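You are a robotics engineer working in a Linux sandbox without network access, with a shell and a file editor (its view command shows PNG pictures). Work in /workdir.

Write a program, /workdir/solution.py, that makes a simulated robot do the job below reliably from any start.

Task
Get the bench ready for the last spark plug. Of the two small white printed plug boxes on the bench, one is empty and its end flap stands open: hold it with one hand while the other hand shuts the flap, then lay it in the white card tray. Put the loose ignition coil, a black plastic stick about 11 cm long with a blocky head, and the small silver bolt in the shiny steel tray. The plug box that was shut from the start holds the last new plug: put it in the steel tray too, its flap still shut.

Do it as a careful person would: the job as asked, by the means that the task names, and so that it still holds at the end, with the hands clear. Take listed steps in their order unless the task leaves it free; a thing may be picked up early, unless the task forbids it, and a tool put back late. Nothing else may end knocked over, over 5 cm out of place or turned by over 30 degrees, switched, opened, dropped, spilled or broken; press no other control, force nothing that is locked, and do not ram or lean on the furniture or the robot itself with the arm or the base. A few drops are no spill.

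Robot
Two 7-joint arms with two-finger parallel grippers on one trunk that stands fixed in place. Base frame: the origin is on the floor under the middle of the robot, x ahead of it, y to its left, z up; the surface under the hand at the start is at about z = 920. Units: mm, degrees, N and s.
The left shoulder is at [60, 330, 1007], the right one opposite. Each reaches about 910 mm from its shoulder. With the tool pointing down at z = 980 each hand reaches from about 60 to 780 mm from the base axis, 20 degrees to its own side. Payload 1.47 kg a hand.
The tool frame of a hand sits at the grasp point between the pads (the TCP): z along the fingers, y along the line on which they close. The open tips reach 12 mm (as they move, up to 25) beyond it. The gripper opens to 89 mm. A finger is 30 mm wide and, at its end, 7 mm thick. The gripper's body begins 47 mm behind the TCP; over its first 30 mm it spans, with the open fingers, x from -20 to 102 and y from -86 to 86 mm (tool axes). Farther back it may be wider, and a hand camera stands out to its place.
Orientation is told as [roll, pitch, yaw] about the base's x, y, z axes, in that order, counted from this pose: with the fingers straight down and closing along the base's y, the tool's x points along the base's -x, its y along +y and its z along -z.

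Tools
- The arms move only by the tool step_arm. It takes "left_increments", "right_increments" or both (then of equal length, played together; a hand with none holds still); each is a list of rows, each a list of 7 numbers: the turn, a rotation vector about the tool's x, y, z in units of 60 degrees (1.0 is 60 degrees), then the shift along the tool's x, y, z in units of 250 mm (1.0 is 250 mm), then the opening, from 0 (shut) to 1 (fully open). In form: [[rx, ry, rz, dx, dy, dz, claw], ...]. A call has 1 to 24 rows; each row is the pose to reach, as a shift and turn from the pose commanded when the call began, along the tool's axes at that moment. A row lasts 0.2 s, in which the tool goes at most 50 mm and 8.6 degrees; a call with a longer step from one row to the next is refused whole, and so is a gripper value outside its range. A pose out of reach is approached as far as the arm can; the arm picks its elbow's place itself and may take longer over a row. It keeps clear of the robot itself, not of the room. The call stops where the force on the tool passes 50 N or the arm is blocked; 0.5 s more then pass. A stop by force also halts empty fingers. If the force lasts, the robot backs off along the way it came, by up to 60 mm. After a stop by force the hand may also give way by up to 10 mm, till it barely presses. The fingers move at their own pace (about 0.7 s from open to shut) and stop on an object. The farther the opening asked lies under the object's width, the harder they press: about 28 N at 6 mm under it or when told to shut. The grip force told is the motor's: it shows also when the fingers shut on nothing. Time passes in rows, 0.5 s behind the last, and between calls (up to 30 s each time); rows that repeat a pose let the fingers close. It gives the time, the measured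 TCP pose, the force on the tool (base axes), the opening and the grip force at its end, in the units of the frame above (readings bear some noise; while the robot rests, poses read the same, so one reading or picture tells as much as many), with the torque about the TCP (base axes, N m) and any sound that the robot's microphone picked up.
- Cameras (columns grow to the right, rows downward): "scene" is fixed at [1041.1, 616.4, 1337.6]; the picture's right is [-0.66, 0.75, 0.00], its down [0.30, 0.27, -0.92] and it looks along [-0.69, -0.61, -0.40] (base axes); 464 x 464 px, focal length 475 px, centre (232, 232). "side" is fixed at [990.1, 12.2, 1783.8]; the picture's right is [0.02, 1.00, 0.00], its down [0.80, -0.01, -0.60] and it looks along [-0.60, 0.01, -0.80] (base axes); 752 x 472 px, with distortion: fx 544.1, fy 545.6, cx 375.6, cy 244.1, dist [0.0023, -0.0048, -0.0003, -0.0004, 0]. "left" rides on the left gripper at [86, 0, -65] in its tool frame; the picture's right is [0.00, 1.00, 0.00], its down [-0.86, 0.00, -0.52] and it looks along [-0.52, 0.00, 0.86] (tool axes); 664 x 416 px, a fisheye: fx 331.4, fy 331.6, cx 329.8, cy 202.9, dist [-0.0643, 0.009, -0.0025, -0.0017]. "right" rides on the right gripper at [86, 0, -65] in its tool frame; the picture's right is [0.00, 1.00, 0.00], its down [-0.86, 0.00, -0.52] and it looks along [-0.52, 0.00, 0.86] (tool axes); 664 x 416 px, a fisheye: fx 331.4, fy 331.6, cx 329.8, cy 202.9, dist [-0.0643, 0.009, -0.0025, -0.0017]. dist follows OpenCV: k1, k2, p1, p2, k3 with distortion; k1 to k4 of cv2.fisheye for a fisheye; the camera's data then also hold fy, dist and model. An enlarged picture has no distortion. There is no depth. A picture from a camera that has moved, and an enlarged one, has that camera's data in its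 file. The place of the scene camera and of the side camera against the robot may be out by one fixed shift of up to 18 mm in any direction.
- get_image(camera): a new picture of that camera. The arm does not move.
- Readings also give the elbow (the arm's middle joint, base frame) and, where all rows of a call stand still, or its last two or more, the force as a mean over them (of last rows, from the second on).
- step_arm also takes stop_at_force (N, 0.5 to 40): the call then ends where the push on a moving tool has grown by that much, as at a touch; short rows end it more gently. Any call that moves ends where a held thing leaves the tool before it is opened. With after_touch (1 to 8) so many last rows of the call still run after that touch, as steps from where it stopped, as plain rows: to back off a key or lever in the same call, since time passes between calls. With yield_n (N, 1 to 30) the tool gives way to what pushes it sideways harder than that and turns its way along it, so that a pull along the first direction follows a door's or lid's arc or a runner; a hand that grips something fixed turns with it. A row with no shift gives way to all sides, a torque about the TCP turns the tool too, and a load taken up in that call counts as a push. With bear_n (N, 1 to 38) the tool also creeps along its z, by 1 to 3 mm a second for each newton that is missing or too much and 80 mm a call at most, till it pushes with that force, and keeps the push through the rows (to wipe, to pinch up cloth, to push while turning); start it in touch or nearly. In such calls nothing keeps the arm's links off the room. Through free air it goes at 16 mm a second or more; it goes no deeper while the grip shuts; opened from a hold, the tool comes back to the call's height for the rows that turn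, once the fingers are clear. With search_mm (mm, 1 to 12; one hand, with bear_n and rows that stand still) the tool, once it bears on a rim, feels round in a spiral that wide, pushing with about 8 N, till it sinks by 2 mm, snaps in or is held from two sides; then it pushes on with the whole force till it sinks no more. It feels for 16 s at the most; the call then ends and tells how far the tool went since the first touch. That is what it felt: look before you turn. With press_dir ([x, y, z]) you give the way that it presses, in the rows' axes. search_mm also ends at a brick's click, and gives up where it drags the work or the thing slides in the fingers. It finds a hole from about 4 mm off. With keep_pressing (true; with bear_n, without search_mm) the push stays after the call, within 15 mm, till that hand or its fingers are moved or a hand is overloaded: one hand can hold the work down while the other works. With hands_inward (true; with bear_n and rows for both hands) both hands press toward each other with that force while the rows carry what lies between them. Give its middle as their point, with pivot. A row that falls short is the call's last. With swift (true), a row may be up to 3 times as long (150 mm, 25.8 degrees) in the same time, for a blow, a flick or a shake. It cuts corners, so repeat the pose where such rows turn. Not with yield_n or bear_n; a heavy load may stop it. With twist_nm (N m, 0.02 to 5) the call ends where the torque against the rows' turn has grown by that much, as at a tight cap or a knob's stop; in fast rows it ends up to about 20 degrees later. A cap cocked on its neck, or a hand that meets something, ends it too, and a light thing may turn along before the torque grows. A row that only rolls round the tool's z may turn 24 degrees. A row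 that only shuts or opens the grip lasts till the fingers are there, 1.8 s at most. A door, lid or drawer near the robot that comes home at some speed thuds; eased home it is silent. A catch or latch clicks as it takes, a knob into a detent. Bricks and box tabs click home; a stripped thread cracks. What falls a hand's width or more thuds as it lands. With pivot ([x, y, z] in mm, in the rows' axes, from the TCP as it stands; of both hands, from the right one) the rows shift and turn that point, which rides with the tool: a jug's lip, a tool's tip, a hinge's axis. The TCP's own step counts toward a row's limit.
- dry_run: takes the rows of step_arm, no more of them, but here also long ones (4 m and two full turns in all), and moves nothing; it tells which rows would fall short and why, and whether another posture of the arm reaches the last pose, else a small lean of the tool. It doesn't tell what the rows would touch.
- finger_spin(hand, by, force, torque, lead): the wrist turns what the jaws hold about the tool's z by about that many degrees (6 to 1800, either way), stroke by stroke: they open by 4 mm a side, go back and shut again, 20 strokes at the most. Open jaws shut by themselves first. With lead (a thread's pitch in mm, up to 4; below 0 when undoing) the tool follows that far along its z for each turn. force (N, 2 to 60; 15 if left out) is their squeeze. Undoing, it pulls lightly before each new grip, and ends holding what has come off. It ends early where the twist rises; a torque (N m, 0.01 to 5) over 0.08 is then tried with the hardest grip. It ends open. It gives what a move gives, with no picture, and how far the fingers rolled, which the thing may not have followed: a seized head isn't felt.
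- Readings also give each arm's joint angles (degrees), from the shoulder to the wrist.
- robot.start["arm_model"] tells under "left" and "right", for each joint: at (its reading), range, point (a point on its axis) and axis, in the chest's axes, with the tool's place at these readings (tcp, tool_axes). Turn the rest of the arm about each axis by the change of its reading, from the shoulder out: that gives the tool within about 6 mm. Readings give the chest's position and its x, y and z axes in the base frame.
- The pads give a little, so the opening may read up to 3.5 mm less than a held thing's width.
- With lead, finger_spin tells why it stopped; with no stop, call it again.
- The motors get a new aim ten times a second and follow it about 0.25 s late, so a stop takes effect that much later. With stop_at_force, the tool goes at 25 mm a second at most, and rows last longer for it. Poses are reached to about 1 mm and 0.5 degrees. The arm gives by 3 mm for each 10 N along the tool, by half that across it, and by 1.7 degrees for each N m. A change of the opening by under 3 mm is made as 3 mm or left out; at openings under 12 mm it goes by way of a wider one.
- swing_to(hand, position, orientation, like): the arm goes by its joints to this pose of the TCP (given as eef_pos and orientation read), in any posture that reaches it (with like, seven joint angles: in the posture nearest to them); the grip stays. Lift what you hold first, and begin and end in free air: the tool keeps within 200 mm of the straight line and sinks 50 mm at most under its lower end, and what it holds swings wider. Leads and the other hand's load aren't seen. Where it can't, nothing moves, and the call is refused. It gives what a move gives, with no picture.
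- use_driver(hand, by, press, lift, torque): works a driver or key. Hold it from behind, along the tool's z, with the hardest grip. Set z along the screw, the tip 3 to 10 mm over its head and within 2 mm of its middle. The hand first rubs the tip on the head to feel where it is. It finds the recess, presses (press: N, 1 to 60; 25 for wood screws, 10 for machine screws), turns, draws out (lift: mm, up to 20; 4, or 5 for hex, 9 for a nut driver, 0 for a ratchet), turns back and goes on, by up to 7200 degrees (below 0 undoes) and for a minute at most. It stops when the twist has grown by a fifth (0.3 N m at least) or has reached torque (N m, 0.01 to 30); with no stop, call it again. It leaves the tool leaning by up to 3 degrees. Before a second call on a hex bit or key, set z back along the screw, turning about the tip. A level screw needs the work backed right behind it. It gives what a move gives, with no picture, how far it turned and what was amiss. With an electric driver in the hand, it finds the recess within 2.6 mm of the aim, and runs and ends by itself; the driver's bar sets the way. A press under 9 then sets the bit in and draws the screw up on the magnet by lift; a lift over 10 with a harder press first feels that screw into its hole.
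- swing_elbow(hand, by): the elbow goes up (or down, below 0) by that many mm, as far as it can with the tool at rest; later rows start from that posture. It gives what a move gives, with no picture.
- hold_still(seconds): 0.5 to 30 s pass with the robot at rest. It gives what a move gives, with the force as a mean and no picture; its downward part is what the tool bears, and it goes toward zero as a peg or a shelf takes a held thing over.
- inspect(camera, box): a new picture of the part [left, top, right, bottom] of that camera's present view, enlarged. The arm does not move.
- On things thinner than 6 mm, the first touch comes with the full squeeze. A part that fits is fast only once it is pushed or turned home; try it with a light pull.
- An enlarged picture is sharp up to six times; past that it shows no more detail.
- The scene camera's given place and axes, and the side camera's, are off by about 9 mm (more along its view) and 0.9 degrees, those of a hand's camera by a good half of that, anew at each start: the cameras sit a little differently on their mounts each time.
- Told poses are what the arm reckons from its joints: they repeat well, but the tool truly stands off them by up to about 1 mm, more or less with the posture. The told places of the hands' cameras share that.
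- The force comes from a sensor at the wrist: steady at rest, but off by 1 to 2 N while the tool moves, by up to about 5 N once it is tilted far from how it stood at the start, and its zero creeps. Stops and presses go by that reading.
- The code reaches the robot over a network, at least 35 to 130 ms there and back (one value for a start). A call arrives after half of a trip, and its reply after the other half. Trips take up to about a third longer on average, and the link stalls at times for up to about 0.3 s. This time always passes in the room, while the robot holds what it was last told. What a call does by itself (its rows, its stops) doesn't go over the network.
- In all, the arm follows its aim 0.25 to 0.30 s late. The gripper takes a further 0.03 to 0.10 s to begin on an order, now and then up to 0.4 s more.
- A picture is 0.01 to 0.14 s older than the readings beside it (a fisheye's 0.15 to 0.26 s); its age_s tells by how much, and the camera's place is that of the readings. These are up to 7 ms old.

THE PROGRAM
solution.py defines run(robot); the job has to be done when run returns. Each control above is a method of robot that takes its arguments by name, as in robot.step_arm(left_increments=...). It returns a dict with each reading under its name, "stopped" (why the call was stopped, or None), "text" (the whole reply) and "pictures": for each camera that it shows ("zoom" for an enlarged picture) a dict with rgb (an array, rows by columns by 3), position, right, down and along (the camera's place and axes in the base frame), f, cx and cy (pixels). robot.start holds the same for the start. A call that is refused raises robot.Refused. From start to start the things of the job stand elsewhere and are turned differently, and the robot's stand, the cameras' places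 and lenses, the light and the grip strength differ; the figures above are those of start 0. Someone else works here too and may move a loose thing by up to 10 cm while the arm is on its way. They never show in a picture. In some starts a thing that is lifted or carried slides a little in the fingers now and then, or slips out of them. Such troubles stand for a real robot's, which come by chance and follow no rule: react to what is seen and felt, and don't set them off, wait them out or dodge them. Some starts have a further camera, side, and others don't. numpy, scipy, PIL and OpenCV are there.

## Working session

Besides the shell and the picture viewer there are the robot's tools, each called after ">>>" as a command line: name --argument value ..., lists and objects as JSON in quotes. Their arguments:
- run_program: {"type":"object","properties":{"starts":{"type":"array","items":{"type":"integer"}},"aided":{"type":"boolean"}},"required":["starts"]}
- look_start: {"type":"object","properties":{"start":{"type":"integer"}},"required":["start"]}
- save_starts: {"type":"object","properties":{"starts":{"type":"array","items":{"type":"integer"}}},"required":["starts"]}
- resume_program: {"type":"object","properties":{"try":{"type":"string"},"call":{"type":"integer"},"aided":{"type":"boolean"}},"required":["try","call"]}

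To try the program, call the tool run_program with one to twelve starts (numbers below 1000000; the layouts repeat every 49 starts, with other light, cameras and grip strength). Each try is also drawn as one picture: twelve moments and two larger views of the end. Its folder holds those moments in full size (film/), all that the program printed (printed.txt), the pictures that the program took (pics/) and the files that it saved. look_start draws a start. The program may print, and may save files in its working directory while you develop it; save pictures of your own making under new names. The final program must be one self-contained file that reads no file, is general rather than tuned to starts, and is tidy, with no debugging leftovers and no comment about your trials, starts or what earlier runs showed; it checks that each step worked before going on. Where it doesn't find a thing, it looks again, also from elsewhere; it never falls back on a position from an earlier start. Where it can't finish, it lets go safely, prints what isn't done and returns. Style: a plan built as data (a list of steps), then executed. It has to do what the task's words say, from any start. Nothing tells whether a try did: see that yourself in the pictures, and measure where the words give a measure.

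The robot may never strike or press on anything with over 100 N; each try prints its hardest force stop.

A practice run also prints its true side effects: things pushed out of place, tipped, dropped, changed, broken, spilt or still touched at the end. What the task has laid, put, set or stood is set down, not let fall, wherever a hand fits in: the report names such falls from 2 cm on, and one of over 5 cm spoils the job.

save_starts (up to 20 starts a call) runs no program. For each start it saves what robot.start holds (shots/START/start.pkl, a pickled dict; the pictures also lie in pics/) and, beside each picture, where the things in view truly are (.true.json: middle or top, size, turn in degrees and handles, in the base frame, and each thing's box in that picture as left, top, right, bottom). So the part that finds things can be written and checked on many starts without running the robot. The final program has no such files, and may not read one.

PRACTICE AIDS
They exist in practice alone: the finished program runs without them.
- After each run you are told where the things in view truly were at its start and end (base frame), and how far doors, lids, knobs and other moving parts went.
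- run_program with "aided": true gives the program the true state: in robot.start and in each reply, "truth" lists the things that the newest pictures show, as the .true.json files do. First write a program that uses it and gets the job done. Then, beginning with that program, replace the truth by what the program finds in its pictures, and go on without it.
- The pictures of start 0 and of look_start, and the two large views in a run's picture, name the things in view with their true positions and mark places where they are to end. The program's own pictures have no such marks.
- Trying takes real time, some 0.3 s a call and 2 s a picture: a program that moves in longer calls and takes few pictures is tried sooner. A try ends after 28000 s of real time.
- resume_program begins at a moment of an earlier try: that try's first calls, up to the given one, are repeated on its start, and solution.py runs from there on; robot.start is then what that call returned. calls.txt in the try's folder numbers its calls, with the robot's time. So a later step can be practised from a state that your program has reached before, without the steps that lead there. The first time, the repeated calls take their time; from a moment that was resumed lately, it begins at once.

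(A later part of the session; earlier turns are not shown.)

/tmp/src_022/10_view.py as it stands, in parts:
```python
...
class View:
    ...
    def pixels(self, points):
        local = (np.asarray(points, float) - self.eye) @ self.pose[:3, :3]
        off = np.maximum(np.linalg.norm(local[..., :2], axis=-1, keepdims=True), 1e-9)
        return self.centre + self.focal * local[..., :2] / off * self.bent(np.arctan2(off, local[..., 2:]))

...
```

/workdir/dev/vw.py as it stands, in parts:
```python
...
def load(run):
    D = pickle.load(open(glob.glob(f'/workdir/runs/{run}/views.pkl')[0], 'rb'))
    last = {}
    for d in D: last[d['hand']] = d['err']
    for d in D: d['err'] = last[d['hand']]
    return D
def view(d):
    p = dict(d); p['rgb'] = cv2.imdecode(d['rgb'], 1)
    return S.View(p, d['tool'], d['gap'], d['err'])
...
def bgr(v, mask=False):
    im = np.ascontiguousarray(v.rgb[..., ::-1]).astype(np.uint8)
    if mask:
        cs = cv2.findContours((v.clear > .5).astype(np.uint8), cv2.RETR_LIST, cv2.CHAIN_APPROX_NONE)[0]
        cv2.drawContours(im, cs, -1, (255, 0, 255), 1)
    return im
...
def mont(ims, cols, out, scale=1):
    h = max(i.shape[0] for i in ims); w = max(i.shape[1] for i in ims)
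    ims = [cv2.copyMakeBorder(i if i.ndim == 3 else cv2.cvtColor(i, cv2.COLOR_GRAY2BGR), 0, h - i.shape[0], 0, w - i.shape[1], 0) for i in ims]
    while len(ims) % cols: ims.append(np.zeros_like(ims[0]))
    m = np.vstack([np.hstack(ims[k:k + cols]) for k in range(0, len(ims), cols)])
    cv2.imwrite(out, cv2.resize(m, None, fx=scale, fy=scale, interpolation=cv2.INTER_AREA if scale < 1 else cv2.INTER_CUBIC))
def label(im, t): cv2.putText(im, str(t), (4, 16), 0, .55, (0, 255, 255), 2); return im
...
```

>>> run_program --starts '[0,14,7,6]'

```text
start 0: the program ran to its end; ended at 321 s after 176 calls; force stops 0; side effects: none; picture: runs/028_start0/film.png
truly, at the start (base frame, mm): number 1 plug box middle [427.0, -310.0, 932.0], turned -158.0 degrees; end flap middle [371.0, -332.0, 953.0], turned to 130.0 degrees (shut 0.0, open 170.0); white card tray middle [324.0, -133.0, 935.0], turned 76.0 degrees; coil bolt middle [305.0, 154.0, 925.0], turned -90.0 degrees; steel parts tray middle [281.0, 301.0, 932.0], turned 0.0 degrees; ignition coil middle [707.0, 339.0, 932.0], turned -82.0 degrees; number 3 plug box middle [650.0, -150.0, 932.0], turned -90.0 degrees; cardboard plug sleeve middle [473.0, -80.0, 927.0], turned -80.0 degrees; cardboard plug sleeve middle [514.0, -154.0, 927.0], turned -150.0 degrees; old number 2 spark plug middle [660.0, 111.0, 927.0], turned 96.0 degrees; old number 1 spark plug middle [646.0, 166.0, 927.0], turned 113.0 degrees; blue rag middle [545.0, -535.0, 926.0], its own corners [[473.0, -677.0, 923.0], [478.0, -676.0, 929.0], [480.0, -395.0, 929.0], [476.0, -396.0, 923.0]], 53% lying open; end flap middle [650.0, -200.0, 932.0], turned to 0.0 degrees (shut 0.0, open 170.0)
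truly, at the end (base frame, mm): number 1 plug box middle [324.0, -131.0, 936.0], turned 76.0 degrees; end flap middle [337.0, -83.0, 936.0], turned to 0.0 degrees (shut 0.0, open 170.0); white card tray middle [324.0, -133.0, 935.0], turned 76.0 degrees; coil bolt middle [327.0, 333.0, 929.0], turned -33.0 degrees; steel parts tray middle [281.0, 301.0, 932.0], turned 0.0 degrees; ignition coil middle [297.0, 287.0, 936.0], turned -1.0 degrees; number 3 plug box middle [267.0, 321.0, 936.0], turned 0.0 degrees; end flap middle [317.0, 321.0, 936.0], turned to 0.0 degrees (shut 0.0, open 170.0); blue rag middle [545.0, -535.0, 926.0], its own corners [[473.0, -677.0, 923.0], [478.0, -676.0, 929.0], [480.0, -395.0, 929.0], [476.0, -396.0, 923.0]], 53% lying open; red screwdriver middle [585.0, 565.0, 933.0], turned -31.0 degrees
truly, parts that move: end flap turns from 0 (shut) to 170 (open) degrees: 130 at the start, 130 to 130 on the way, 130 at the end; end flap turns from 0 (shut) to 170 (open) degrees: 0 at the start, 0 to 0 on the way, 0 at the end; end flap turns from 0 (shut) to 170 (open) degrees: 130 at the start, -0 to 130.6 on the way, 0 at the end; blue ratchet square drive turns from 0 (shut) to 360 (open) degrees: 0 at the start, 0 to 0 on the way, 0 at the end; blue ratchet reverse lever turns from -25 (shut) to 25 (open) degrees: 25 at the start, 25 to 25 on the way, 25 at the end; end flap turns from 0 (shut) to 170 (open) degrees: 130 at the start, 130 to 130 on the way, 130 at the end; end flap turns from 0 (shut) to 170 (open) degrees: -0 at the start, -0 to -0 on the way, -0 at the end; end flap turns from 0 (shut) to 170 (open) degrees: -0 at the start, -0 to -0 on the way, -0 at the end
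Trying to shut the flap of the empty box: injected roll.
The bench is ready.

start 14: the program ran to its end; ended at 632 s after 376 calls; force stops 0; side effects: none; picture: runs/028_start14/film.png
truly, at the start (base frame, mm): number 1 plug box middle [526.0, -287.0, 932.0], turned -91.0 degrees; end flap middle [524.0, -348.0, 953.0], turned to 130.0 degrees (shut 0.0, open 170.0); white card tray middle [334.0, -132.0, 935.0], turned 40.0 degrees; coil bolt middle [355.0, 153.0, 925.0], turned -90.0 degrees; steel parts tray middle [489.0, 279.0, 932.0], turned 67.0 degrees; ignition coil middle [757.0, 339.0, 932.0], turned -82.0 degrees; number 3 plug box middle [700.0, -150.0, 932.0], turned -90.0 degrees; cardboard plug sleeve middle [523.0, -80.0, 927.0], turned -80.0 degrees; cardboard plug sleeve middle [564.0, -154.0, 927.0], turned -150.0 degrees
truly, at the end (base frame, mm): number 1 plug box middle [329.0, -136.0, 936.0], turned 40.0 degrees; end flap middle [389.0, -114.0, 936.0], turned to 132.2 degrees (shut 0.0, open 170.0); white card tray middle [334.0, -132.0, 935.0], turned 40.0 degrees; coil bolt middle [502.0, 223.0, 929.0], turned -145.0 degrees; steel parts tray middle [489.0, 279.0, 932.0], turned 67.0 degrees; ignition coil middle [473.0, 274.0, 936.0], turned -114.0 degrees; number 3 plug box middle [514.0, 284.0, 936.0], turned -113.0 degrees; blue rag middle [594.0, -535.0, 926.0], its own corners [[523.0, -677.0, 923.0], [528.0, -676.0, 929.0], [530.0, -395.0, 929.0], [525.0, -396.0, 923.0]], 53% lying open; end flap middle [494.0, 238.0, 936.0], turned to 0.0 degrees (shut 0.0, open 170.0); red screwdriver middle [635.0, 565.0, 933.0], turned -31.0 degrees
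truly, parts that move: end flap turns from 0 (shut) to 170 (open) degrees: 130 at the start, 130 to 132.7 on the way, 132.2 at the end; blue ratchet square drive turns from 0 (shut) to 360 (open) degrees: 0 at the start, 0 to 0 on the way, 0 at the end; blue ratchet reverse lever turns from -25 (shut) to 25 (open) degrees: 25 at the start, 25 to 25 on the way, 25 at the end; end flap turns from 0 (shut) to 170 (open) degrees: 130 at the start, 130 to 130 on the way, 130 at the end; end flap turns from 0 (shut) to 170 (open) degrees: 0 at the start, 0 to 0 on the way, 0 at the end; end flap turns from 0 (shut) to 170 (open) degrees: 130 at the start, 130 to 130 on the way, 130 at the end; end flap turns from 0 (shut) to 170 (open) degrees: 130 at the start, 130 to 130 on the way, 130 at the end; end flap turns from 0 (shut) to 170 (open) degrees: 130 at the start, 130 to 130 on the way, 130 at the end
Trying to shut the flap of the empty box: injected roll.
Trying to shut the flap of the empty box: the flap has not clicked home.
Trying to shut the flap of the empty box: the flap has not clicked home.
Trying to shut the flap of the empty box: the empty box is not between the fingers.
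Trying to shut the flap of the empty box: the empty box is no longer where it was.
Trying to shut the flap of the empty box: the empty box is no longer where it was.
Trying to shut the flap of the empty box: the empty box is no longer where it was.
Trying to shut the flap of the empty box: the empty box is no longer where it was.
Trying to shut the flap of the empty box: the empty box is no longer where it was.
Trying to shut the flap of the empty box: the empty box is no longer where it was.
Trying to shut the flap of the empty box: the empty box is no longer where it was.
Trying to shut the flap of the empty box: the empty box is no longer where it was.
Not done: shut the flap of the empty box.

start 7: the program ran to its end; ended at 424 s after 227 calls; force stops 0; side effects: none; picture: runs/028_start7/film.png
truly, at the start (base frame, mm): number 1 plug box middle [393.0, -237.0, 932.0], turned 164.0 degrees; end flap middle [335.0, -220.0, 953.0], turned to 130.0 degrees (shut 0.0, open 170.0); white card tray middle [319.0, -73.0, 935.0], turned 6.0 degrees; coil bolt middle [305.0, 204.0, 925.0], turned -90.0 degrees; steel parts tray middle [428.0, 350.0, 932.0], turned 98.0 degrees; ignition coil middle [707.0, 389.0, 932.0], turned -82.0 degrees; number 3 plug box middle [650.0, -100.0, 932.0], turned -90.0 degrees; cardboard plug sleeve middle [473.0, -30.0, 927.0], turned -80.0 degrees; cardboard plug sleeve middle [514.0, -104.0, 927.0], turned -150.0 degrees; old number 1 spark plug middle [646.0, 216.0, 927.0], turned 113.0 degrees; old number 2 spark plug middle [660.0, 161.0, 927.0], turned 96.0 degrees
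truly, at the end (base frame, mm): number 1 plug box middle [314.0, -74.0, 936.0], turned -174.0 degrees; end flap middle [264.0, -79.0, 936.0], turned to 0.0 degrees (shut 0.0, open 170.0); white card tray middle [319.0, -73.0, 935.0], turned 6.0 degrees; coil bolt middle [467.0, 307.0, 929.0], turned -116.0 degrees; steel parts tray middle [428.0, 350.0, 932.0], turned 98.0 degrees; ignition coil middle [418.0, 337.0, 936.0], turned -82.0 degrees; number 3 plug box middle [447.0, 368.0, 936.0], turned -82.0 degrees; end flap middle [454.0, 319.0, 936.0], turned to 0.0 degrees (shut 0.0, open 170.0); blue rag middle [545.0, -485.0, 926.0], its own corners [[473.0, -627.0, 923.0], [478.0, -626.0, 929.0], [480.0, -345.0, 929.0], [476.0, -346.0, 923.0]], 53% lying open; red screwdriver middle [585.0, 615.0, 933.0], turned -31.0 degrees
truly, parts that move: end flap turns from 0 (shut) to 170 (open) degrees: 130 at the start, 0 to 130 on the way, 0 at the end; blue ratchet square drive turns from 0 (shut) to 360 (open) degrees: 0 at the start, 0 to 0 on the way, 0 at the end; blue ratchet reverse lever turns from -25 (shut) to 25 (open) degrees: 25 at the start, 25 to 25 on the way, 25 at the end; end flap turns from 0 (shut) to 170 (open) degrees: 130 at the start, 130 to 130 on the way, 130 at the end; end flap turns from 0 (shut) to 170 (open) degrees: 0 at the start, 0 to 0 on the way, 0 at the end; end flap turns from 0 (shut) to 170 (open) degrees: 130 at the start, 130 to 130 on the way, 130 at the end; end flap turns from 0 (shut) to 170 (open) degrees: 130 at the start, 130 to 130 on the way, 130 at the end; end flap turns from 0 (shut) to 170 (open) degrees: 130 at the start, 130 to 130 on the way, 130 at the end
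Trying to shut the flap of the empty box: the empty box is no longer where it was.
Trying to shut the flap of the empty box: injected roll.
Trying to shut the flap of the empty box: injected roll.
The bench is ready.

start 6: the program ran to its end; ended at 1010 s after 541 calls; force stops 0; side effects: none; picture: runs/028_start6/film.png
truly, at the start (base frame, mm): number 1 plug box middle [655.0, -240.0, 932.0], turned 120.0 degrees; end flap middle [625.0, -188.0, 953.0], turned to 130.0 degrees (shut 0.0, open 170.0); white card tray middle [309.0, -218.0, 935.0], turned 43.0 degrees; coil bolt middle [305.0, 203.0, 925.0], turned -90.0 degrees; steel parts tray middle [483.0, 297.0, 932.0], turned -176.0 degrees; ignition coil middle [707.0, 389.0, 932.0], turned -82.0 degrees; number 3 plug box middle [650.0, -100.0, 932.0], turned -90.0 degrees; cardboard plug sleeve middle [514.0, -104.0, 927.0], turned -150.0 degrees; cardboard plug sleeve middle [473.0, -30.0, 927.0], turned -80.0 degrees
truly, at the end (base frame, mm): number 1 plug box middle [314.0, -214.0, 937.0], turned -137.0 degrees; end flap middle [267.0, -257.0, 927.0], turned to 82.7 degrees (shut 0.0, open 170.0); white card tray middle [309.0, -218.0, 935.0], turned 43.0 degrees; coil bolt middle [528.0, 333.0, 929.0], turned -29.0 degrees; steel parts tray middle [483.0, 297.0, 932.0], turned -176.0 degrees; ignition coil middle [499.0, 285.0, 936.0], turned 3.0 degrees; number 3 plug box middle [467.0, 315.0, 936.0], turned 5.0 degrees; blue rag middle [544.0, -485.0, 926.0], its own corners [[473.0, -627.0, 923.0], [478.0, -626.0, 929.0], [480.0, -345.0, 929.0], [476.0, -346.0, 923.0]], 53% lying open; end flap middle [517.0, 319.0, 936.0], turned to 0.0 degrees (shut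 0.0, open 170.0); red screwdriver middle [585.0, 615.0, 933.0], turned -31.0 degrees
truly, parts that move: end flap turns from 0 (shut) to 170 (open) degrees: 130 at the start, 82.2 to 130 on the way, 82.7 at the end; blue ratchet square drive turns from 0 (shut) to 360 (open) degrees: 0 at the start, 0 to 0 on the way, 0 at the end; blue ratchet reverse lever turns from -25 (shut) to 25 (open) degrees: 25 at the start, 25 to 25 on the way, 25 at the end; end flap turns from 0 (shut) to 170 (open) degrees: 130 at the start, 130 to 130 on the way, 130 at the end; end flap turns from 0 (shut) to 170 (open) degrees: 0 at the start, 0 to 0 on the way, 0 at the end; end flap turns from 0 (shut) to 170 (open) degrees: 130 at the start, 130 to 130 on the way, 130 at the end; end flap turns from 0 (shut) to 170 (open) degrees: 130 at the start, 130 to 130 on the way, 130 at the end; end flap turns from 0 (shut) to 170 (open) degrees: 130 at the start, 130 to 130 on the way, 130 at the end
Trying to shut the flap of the empty box: the empty box is no longer where it was.
Trying to shut the flap of the empty box: injected roll.
Trying to shut the flap of the empty box: injected roll.
Trying to shut the flap of the empty box: the empty box is no longer where it was.
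Trying to shut the flap of the empty box: the empty box is not between the fingers.
Trying to shut the flap of the empty box: the flap has not clicked home.
Trying to shut the flap of the empty box: the flap has not clicked home.
Trying to shut the flap of the empty box: the empty box is no longer where it was.
Trying to shut the flap of the empty box: the flap has not clicked home.
Trying to shut the flap of the empty box: the flap has not clicked home.
Trying to shut the flap of the empty box: the flap has not clicked home.
Trying to shut the flap of the empty box: the flap has not clicked home.
Not done: shut the flap of the empty box.
```

```bash
cd /workdir && for s in 0 14 7 6; do echo == $s; awk '/INJECT roll/{f=1} /===== lay/{f=0} f' runs/028_start$s/log.txt | grep -v '^\[[ 0-9.]*\]    ' | grep -v '=====\|grasp\|set_down' | sed 's/ pitch-\?0 roll-\?0//g; s/Trying to shut the flap of the empty box//; s/empty box//' | awk '/\] flap /{printf "%s ", $(NF-1); next} {print}' | cut -c1-150 | head -42; done
```

```text
== 0
[ 60 119.7] INJECT roll -1 (393.9,24.3,932.5 h-150) left []
[ 60 119.7] PRINT : injected roll.
[ 69 129.8] spot  M0.62* e0.55 m0.78 in0.79 ar0.04 seen1.00 (393.8,24.2,932.5 h-150)  [[0.62, 0.13, -0.36]]  1.1s
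0.30 0.10 0.74 0.15 [ 69 129.8] HINGE -90 {} (393.8,24.2,932.5 h-150)
[ 72 135.1] spot  M0.63* e0.58 m0.82 in0.78 ar0.11 seen1.00 (394.0,23.8,932.5 h-150)  [[0.64, 0.12, -0.01]]  0.6s
[ 75 138.8] spot  M0.70* e0.73 m0.89 in0.66 ar0.21 seen0.84 (393.7,23.7,932.5 h-150)  [[0.7, 0.1, 0.01]]  0.6s
[ 84 155.4] held  nominal 0.77 (430.2,-45.5,1023.9 h-90 pitch15 roll0) fit 0.81 M0.65* e0.73 m0.33 in0.73 ar0.07 seen0.36 (430.2,-43.1,1023.3 h-90 pit
[ 91 171.3] mouth 0.00 []
== 14
[ 60 122.0] INJECT roll 1 (429.8,-11.4,932.5 h-120) left []
[ 60 122.0] PRINT : injected roll.
[ 71 141.9] spot  M0.69* e0.63 m0.96 in0.77 ar0.16 seen0.97 (428.6,-11.6,932.5 h-120)  [[0.69, 0.3, 0.28]]  1.3s
0.03 0.16 0.05 0.14 [ 71 141.9] HINGE 90 {} (428.6,-11.6,932.5 h-120)
[ 74 147.6] spot  M0.93* e0.85 m0.98 in0.83 ar0.21 seen0.74 (428.7,-12.0,932.5 h-120)  [[0.93, 0.45, -0.21]]  0.6s
[ 77 151.1] spot  M0.81* e0.90 m0.57 in0.77 ar0.28 seen0.63 (428.8,-12.2,932.5 h-120)  [[0.81, 0.48, -0.03]]  0.6s
[ 87 171.4] held  nominal 0.62 (409.3,105.5,1023.7 h90 pitch15 roll0) fit 0.82 M0.70* e0.72 m0.38 in0.80 ar0.03 seen0.43 (409.3,104.5,1020.6 h90 pitch
[ 94 189.1] PRINT : the flap has not clicked home.
[ 94 189.1] ASIDE 
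[104 213.5] spot  M0.75* e0.66 m0.99 in0.72 ar0.06 seen1.00 (404.0,70.5,932.5 h-120)  [[0.75, 0.15, 0.12]]  0.6s
[115 231.0] spot  M0.61* e0.54 m0.84 in0.80 ar0.10 seen1.00 (403.9,70.4,932.5 h-120)  [[0.61, 0.34, 0.08]]  1.3s
0.00 0.00 0.03 0.01 [115 231.0] HINGE 0 {90: 1} (403.9,70.4,932.5 h-120)
[118 236.8] spot  M0.72* e0.63 m0.95 in0.74 ar0.05 seen1.00 (404.5,71.2,932.5 h-120)  [[0.72, 0.15, 0.03]]  0.6s
[121 241.0] spot  M0.78* e0.74 m0.94 in0.68 ar0.10 seen0.87 (404.8,71.0,932.5 h-120)  [[0.78, 0.26, 0.23]]  0.7s
[130 258.0] held  nominal 0.85 (451.1,-5.2,1023.7 h-90 pitch15 roll-0) fit 0.94 M0.85* e0.83 m0.42 in0.84 ar0.03 seen0.40 (451.1,-6.2,1024.9 h-90 pitc
[137 275.4] PRINT : the flap has not clicked home.
[137 275.4] ASIDE 
[138 277.8] PRINT : the  is not between the fingers.
[142 281.1] spot  M0.69* e0.59 m0.92 in0.77 ar0.04 seen1.00 (452.5,-6.3,932.5 h-84)  [[0.69, 0.16, 0.02]]  0.7s
[153 302.1] spot  M0.70* e0.62 m0.88 in0.80 ar0.11 seen1.00 (451.4,-7.3,932.5 h-84)  [[0.69, 0.27, 0.1]]  1.4s
0.11 0.04 0.10 0.04 [153 302.1] HINGE -90 {90: 1, 0: 1} (451.4,-7.3,932.5 h-84)
[156 307.7] spot  M0.74* e0.65 m0.99 in0.73 ar0.06 seen1.00 (451.6,-7.4,932.5 h-84)  [[0.74, 0.21, -0.02]]  0.6s
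[159 311.3] spot  M0.77* e0.79 m0.66 in0.67 ar0.05 seen1.00 (452.0,-8.6,932.5 h96)  [[0.77, 0.15, -0.04]]  0.6s
[159 311.3] PRINT : the  is no longer where it was.
[170 325.0] spot  M0.69* e0.63 m0.82 in0.79 ar0.09 seen0.99 (451.3,-7.6,932.5 h-84)  [[0.69, 0.34, 0.12]]  1.3s
0.02 0.03 0.07 0.03 [170 325.0] HINGE -90 {90: 1, 0: 1} (451.3,-7.6,932.5 h-84)
[173 330.1] spot  M0.75* e0.66 m0.99 in0.74 ar0.06 seen1.00 (451.4,-7.6,932.5 h-84)  [[0.75, 0.25, -0.0]]  0.6s
[176 333.6] spot  M0.77* e0.79 m0.66 in0.67 ar0.06 seen1.00 (452.0,-8.6,932.5 h96)  [[0.77, 0.15, 0.0]]  0.7s
[176 333.6] PRINT : the  is no longer where it was.
[187 347.9] spot  M0.69* e0.63 m0.82 in0.79 ar0.09 seen0.99 (451.5,-7.6,932.5 h-84)  [[0.69, 0.33, 0.11]]  1.4s
0.03 0.04 0.07 0.04 [187 347.9] HINGE -90 {90: 1, 0: 1} (451.5,-7.6,932.5 h-84)
[190 353.0] spot  M0.75* e0.66 m0.99 in0.74 ar0.06 seen1.00 (451.6,-7.2,932.5 h-84)  [[0.75, 0.25, -0.01]]  0.6s
[193 356.5] spot  M0.77* e0.80 m0.64 in0.67 ar0.06 seen1.00 (452.2,-8.5,932.5 h96)  [[0.77, 0.14, -0.02]]  0.4s
[193 356.5] PRINT : the  is no longer where it was.
[204 369.9] spot  M0.69* e0.63 m0.81 in0.79 ar0.08 seen0.99 (451.5,-7.6,932.5 h-84)  [[0.69, 0.33, 0.11]]  0.8s
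0.02 0.05 0.07 0.05 [204 369.9] HINGE -90 {90: 1, 0: 1} (451.5,-7.6,932.5 h-84)
[207 374.3] spot  M0.74* e0.65 m0.98 in0.73 ar0.06 seen1.00 (451.9,-7.2,932.5 h-84)  [[0.74, 0.25, -0.02]]  0.4s
[210 377.3] spot  M0.76* e0.78 m0.67 in0.67 ar0.05 seen1.00 (452.1,-8.6,932.5 h96)  [[0.76, 0.1, -0.03]]  0.4s
[210 377.3] PRINT : the  is no longer where it was.
[221 390.6] spot  M0.69* e0.68 m0.53 in0.79 ar0.05 seen1.00 (451.6,-8.0,932.5 h96)  [[0.69, 0.33, 0.11]]  0.7s
0.26 0.74 0.02 0.10 [221 390.6] HINGE 90 {90: 1, 0: 1} (451.6,-8.0,932.5 h96)
[224 398.3] spot  M0.75* e0.66 m0.91 in0.80 ar0.09 seen1.00 (451.1,-7.4,932.5 h-84)  [[0.75, 0.23, 0.13]]  0.4s
== 7
[ 69 137.4] INJECT roll 1 (441.4,23.0,932.5 h-120) left [1]
[ 69 137.4] PRINT : injected roll.
[ 78 152.0] spot  M0.65* e0.59 m0.83 in0.78 ar0.09 seen0.96 (441.1,23.8,932.5 h-120)  [[0.65, 0.26, 0.07]]  1.3s
0.07 0.27 0.11 0.16 [ 78 152.0] HINGE 90 {} (441.1,23.8,932.5 h-120)
[ 81 157.7] spot  M0.77* e0.75 m0.94 in0.72 ar0.18 seen0.83 (441.6,23.1,932.5 h-120)  [[0.77, 0.19, 0.07]]  0.6s
[ 84 161.3] spot  M0.80* e0.83 m0.87 in0.69 ar0.25 seen0.71 (441.2,22.7,932.5 h-120)  [[0.8, 0.33, -0.15]]  0.6s
[ 88 169.1] INJECT plan 2.920304266593253
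[ 98 191.4] ASIDE 
[107 209.3] spot  M0.86* e0.71 m0.91 in0.88 ar0.04 seen1.00 (347.1,48.2,932.5 h-30)  [[0.86, 0.36, 0.12]]  0.7s
[107 209.3] INJECT roll 1 (347.1,48.2,932.5 h-30) left []
[107 209.3] PRINT : injected roll.
[118 224.7] spot  M0.81* e0.68 m0.74 in0.90 ar0.02 seen1.00 (347.1,46.9,932.5 h-30)  [[0.8, 0.03, -0.04]]  1.3s
0.71 0.30 0.24 0.08 [118 224.7] HINGE 0 {} (347.1,46.9,932.5 h-30)
[122 233.9] spot  M0.85* e0.70 m0.91 in0.88 ar0.04 seen1.00 (347.1,48.0,932.5 h-30)  [[0.85, 0.35, 0.11]]  0.7s
[125 238.4] spot  M0.82* e0.77 m0.62 in0.88 ar0.12 seen0.85 (347.7,47.8,932.5 h-30)  [[0.82, 0.57, 0.37]]  0.6s
[135 260.9] held  nominal 0.57 (489.4,84.8,1023.6 h90 pitch15 roll0) fit 0.86 M0.71* e0.77 m0.35 in0.72 ar0.03 seen0.35 (489.4,81.0,1023.0 h90 pitch14
[142 277.2] mouth 0.00 []
== 6
[ 72 138.9] INJECT roll -1 (410.3,-33.9,932.5 h48) left [-1]
[ 72 138.9] PRINT : injected roll.
[ 83 154.0] spot  M0.61* e0.62 m0.53 in0.80 ar0.11 seen1.00 (411.7,-33.7,932.5 h49)  [[0.61, 0.26, 0.21]]  1.4s
0.05 0.00 0.02 0.00 [ 83 154.0] HINGE 0 {} (411.7,-33.7,932.5 h49)
[ 87 162.7] spot  M0.74* e0.64 m0.90 in0.80 ar0.07 seen1.00 (410.5,-33.9,932.5 h49)  [[0.74, 0.23, 0.2]]  0.6s
[ 90 167.1] spot  M0.79* e0.80 m0.96 in0.71 ar0.27 seen0.82 (410.6,-33.5,932.5 h49)  [[0.79, 0.25, 0.25]]  0.6s
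[ 94 174.2] INJECT plan 0.6424963372013468
[103 192.3] ASIDE 
[112 212.1] spot  M0.66* e0.70 m-0.09 in0.98 ar0.01 seen1.00 (457.8,55.5,932.5 h150)  [[0.66, 0.13, 0.12]]  0.6s
[112 212.1] INJECT roll -1 (457.8,55.5,932.5 h150) left []
[112 212.1] PRINT : injected roll.
[123 231.0] spot  M0.47* e0.57 m-0.01 in0.89 ar0.12 seen1.00 (449.8,59.1,932.5 h150)  [[0.5, 0.09, -0.01]]  1.5s
0.05 0.05 0.00 0.00 [123 231.0] HINGE 0 {} (449.8,59.1,932.5 h150)
[126 237.4] spot  M0.63* e0.67 m-0.01 in0.98 ar0.07 seen1.00 (450.3,58.5,932.5 h-30)  [[0.63, 0.19, 0.11]]  0.6s
[131 247.9] spot  M0.71* e0.74 m0.01 in0.95 ar0.02 seen1.00 (451.6,59.4,932.5 h150)  [[0.71, 0.21, 0.11]]  0.6s
[131 247.9] PRINT : the  is no longer where it was.
[142 266.6] spot  M0.47* e0.57 m-0.01 in0.90 ar0.11 seen1.00 (450.0,58.9,932.5 h150)  [[0.5, 0.11, 0.02]]  1.3s
0.04 0.05 0.00 0.00 [142 266.6] HINGE 0 {} (450.0,58.9,932.5 h150)
[145 272.2] spot  M0.63* e0.67 m-0.02 in0.98 ar0.08 seen1.00 (450.3,58.8,932.5 h-30)  [[0.63, 0.16, 0.14]]  0.7s
[151 282.1] spot  M0.60* e0.70 m0.02 in0.89 ar0.13 seen0.85 (451.4,59.5,932.5 h-30)  [[0.67, 0.33, 0.19]]  0.6s
[157 298.0] PRINT : the  is not between the fingers.
[161 301.6] spot  M0.53* e0.59 m0.00 in0.90 ar0.01 seen1.00 (401.0,-42.6,932.5 h149)  [[0.53, 0.08, -0.09]]  0.6s
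[170 316.2] spot  M0.54* e0.60 m-0.02 in0.92 ar0.04 seen1.00 (401.2,-42.4,932.5 h149)  [[0.54, 0.11, 0.11]]  1.3s
0.32 0.62 0.59 0.77 [170 316.2] HINGE 180 {} (401.2,-42.4,932.5 h149)
[173 321.9] spot  M0.66* e0.69 m-0.04 in0.97 ar0.01 seen1.00 (391.5,-37.4,932.5 h-31)  [[0.66, 0.15, 0.11]]  0.6s
[177 329.5] spot  M0.43  e0.71 m-0.00 in0.90 ar0.57 seen0.85 (401.2,-41.8,932.5 h-31)  [[0.61, 0.43, 0.19]]  0.7s
[188 352.8] held  nominal 0.47 (469.2,84.6,1064.3 h90 pitch15 roll-0) fit 0.61 M0.51* e0.61 m-0.00 in0.83 ar0.03 seen0.28 (469.2,84.3,1066.1 h90 pitch
[195 369.6] PRINT : the flap has not clicked home.
[195 369.6] ASIDE 
[205 391.6] spot  M0.63* e0.67 m-0.00 in0.98 ar0.07 seen1.00 (475.3,58.7,932.5 h30)  [[0.63, 0.19, 0.13]]  0.4s
[216 407.7] spot  M0.56* e0.63 m-0.02 in0.91 ar0.05 seen1.00 (474.4,59.0,932.5 h30)  [[0.56, 0.1, 0.07]]  1.2s
0.38 0.60 0.57 0.74 [216 407.7] HINGE 90 {180: 1} (474.4,59.0,932.5 h30)
[219 416.0] spot  M0.68* e0.73 m-0.10 in0.98 ar0.03 seen1.00 (480.8,62.9,932.5 h-150)  [[0.68, 0.17, 0.03]]  0.6s
[223 423.6] spot  M0.47* e0.75 m0.05 in0.87 ar0.58 seen0.80 (475.2,59.5,932.5 h-150)  [[0.64, 0.29, 0.23]]  0.6s
[233 441.6] held  nominal 0.73 (449.9,-125.4,1023.7 h-90 pitch15 roll0) fit 0.75 M0.68* e0.75 m0.00 in0.93 ar0.06 seen0.39 (449.9,-126.6,1024.6 h-90 p
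[240 458.5] PRINT : the flap has not clicked home.
[240 458.5] ASIDE 
[250 481.8] spot  M0.68* e0.71 m-0.01 in0.99 ar0.06 seen1.00 (428.1,-95.8,932.5 h-60)  [[0.68, 0.19, 0.14]]  0.6s
[261 497.8] spot  M0.56* e0.62 m-0.03 in0.93 ar0.05 seen1.00 (428.1,-95.4,932.5 h-60)  [[0.56, 0.13, 0.09]]  1.3s
0.37 0.58 0.63 0.79 [261 497.8] HINGE -90 {180: 1, 90: 1} (428.1,-95.4,932.5 h-60)
[264 503.4] spot  M0.66* e0.71 m-0.05 in0.97 ar0.03 seen1.00 (432.9,-102.3,932.5 h120)  [[0.66, 0.15, 0.14]]  0.6s
[268 511.1] spot  M0.67* e0.72 m-0.01 in0.97 ar0.07 seen1.00 (427.9,-95.3,932.5 h-60)  [[0.67, 0.34, 0.19]]  0.6s
```

```bash
cd /workdir && python3 - <<'E'
import sys; sys.path.insert(0,'dev')
from vw import *
ims=[]
for run,ns,p in [('028_start0',(63,66,69,75),(394,24)),('028_start14',(65,68,71,77),(429,-12)),('028_start6',(77,80,83,90),(411,-34)),('028_start6',(164,167,170,177),(401,-42))]:
    D=load(run)
    for n in ns:
        d=min(D,key=lambda d:abs(d['n']-n)); v=view(d); im=bgr(v)
        c=v.pixels(np.array([[p[0],p[1],932.]]))[0].astype(int)
        im=cv2.copyMakeBorder(im,150,150,150,150,0)
        ims.append(label(cv2.resize(im[c[1]+30:c[1]+270,c[0]+30:c[0]+270],None,fx=1.8,fy=1.8,interpolation=cv2.INTER_CUBIC),f"{run[4:]}:{d['n']}"))
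mont(ims,4,'/tmp/m.png')
E
```

```text
(no output)
```

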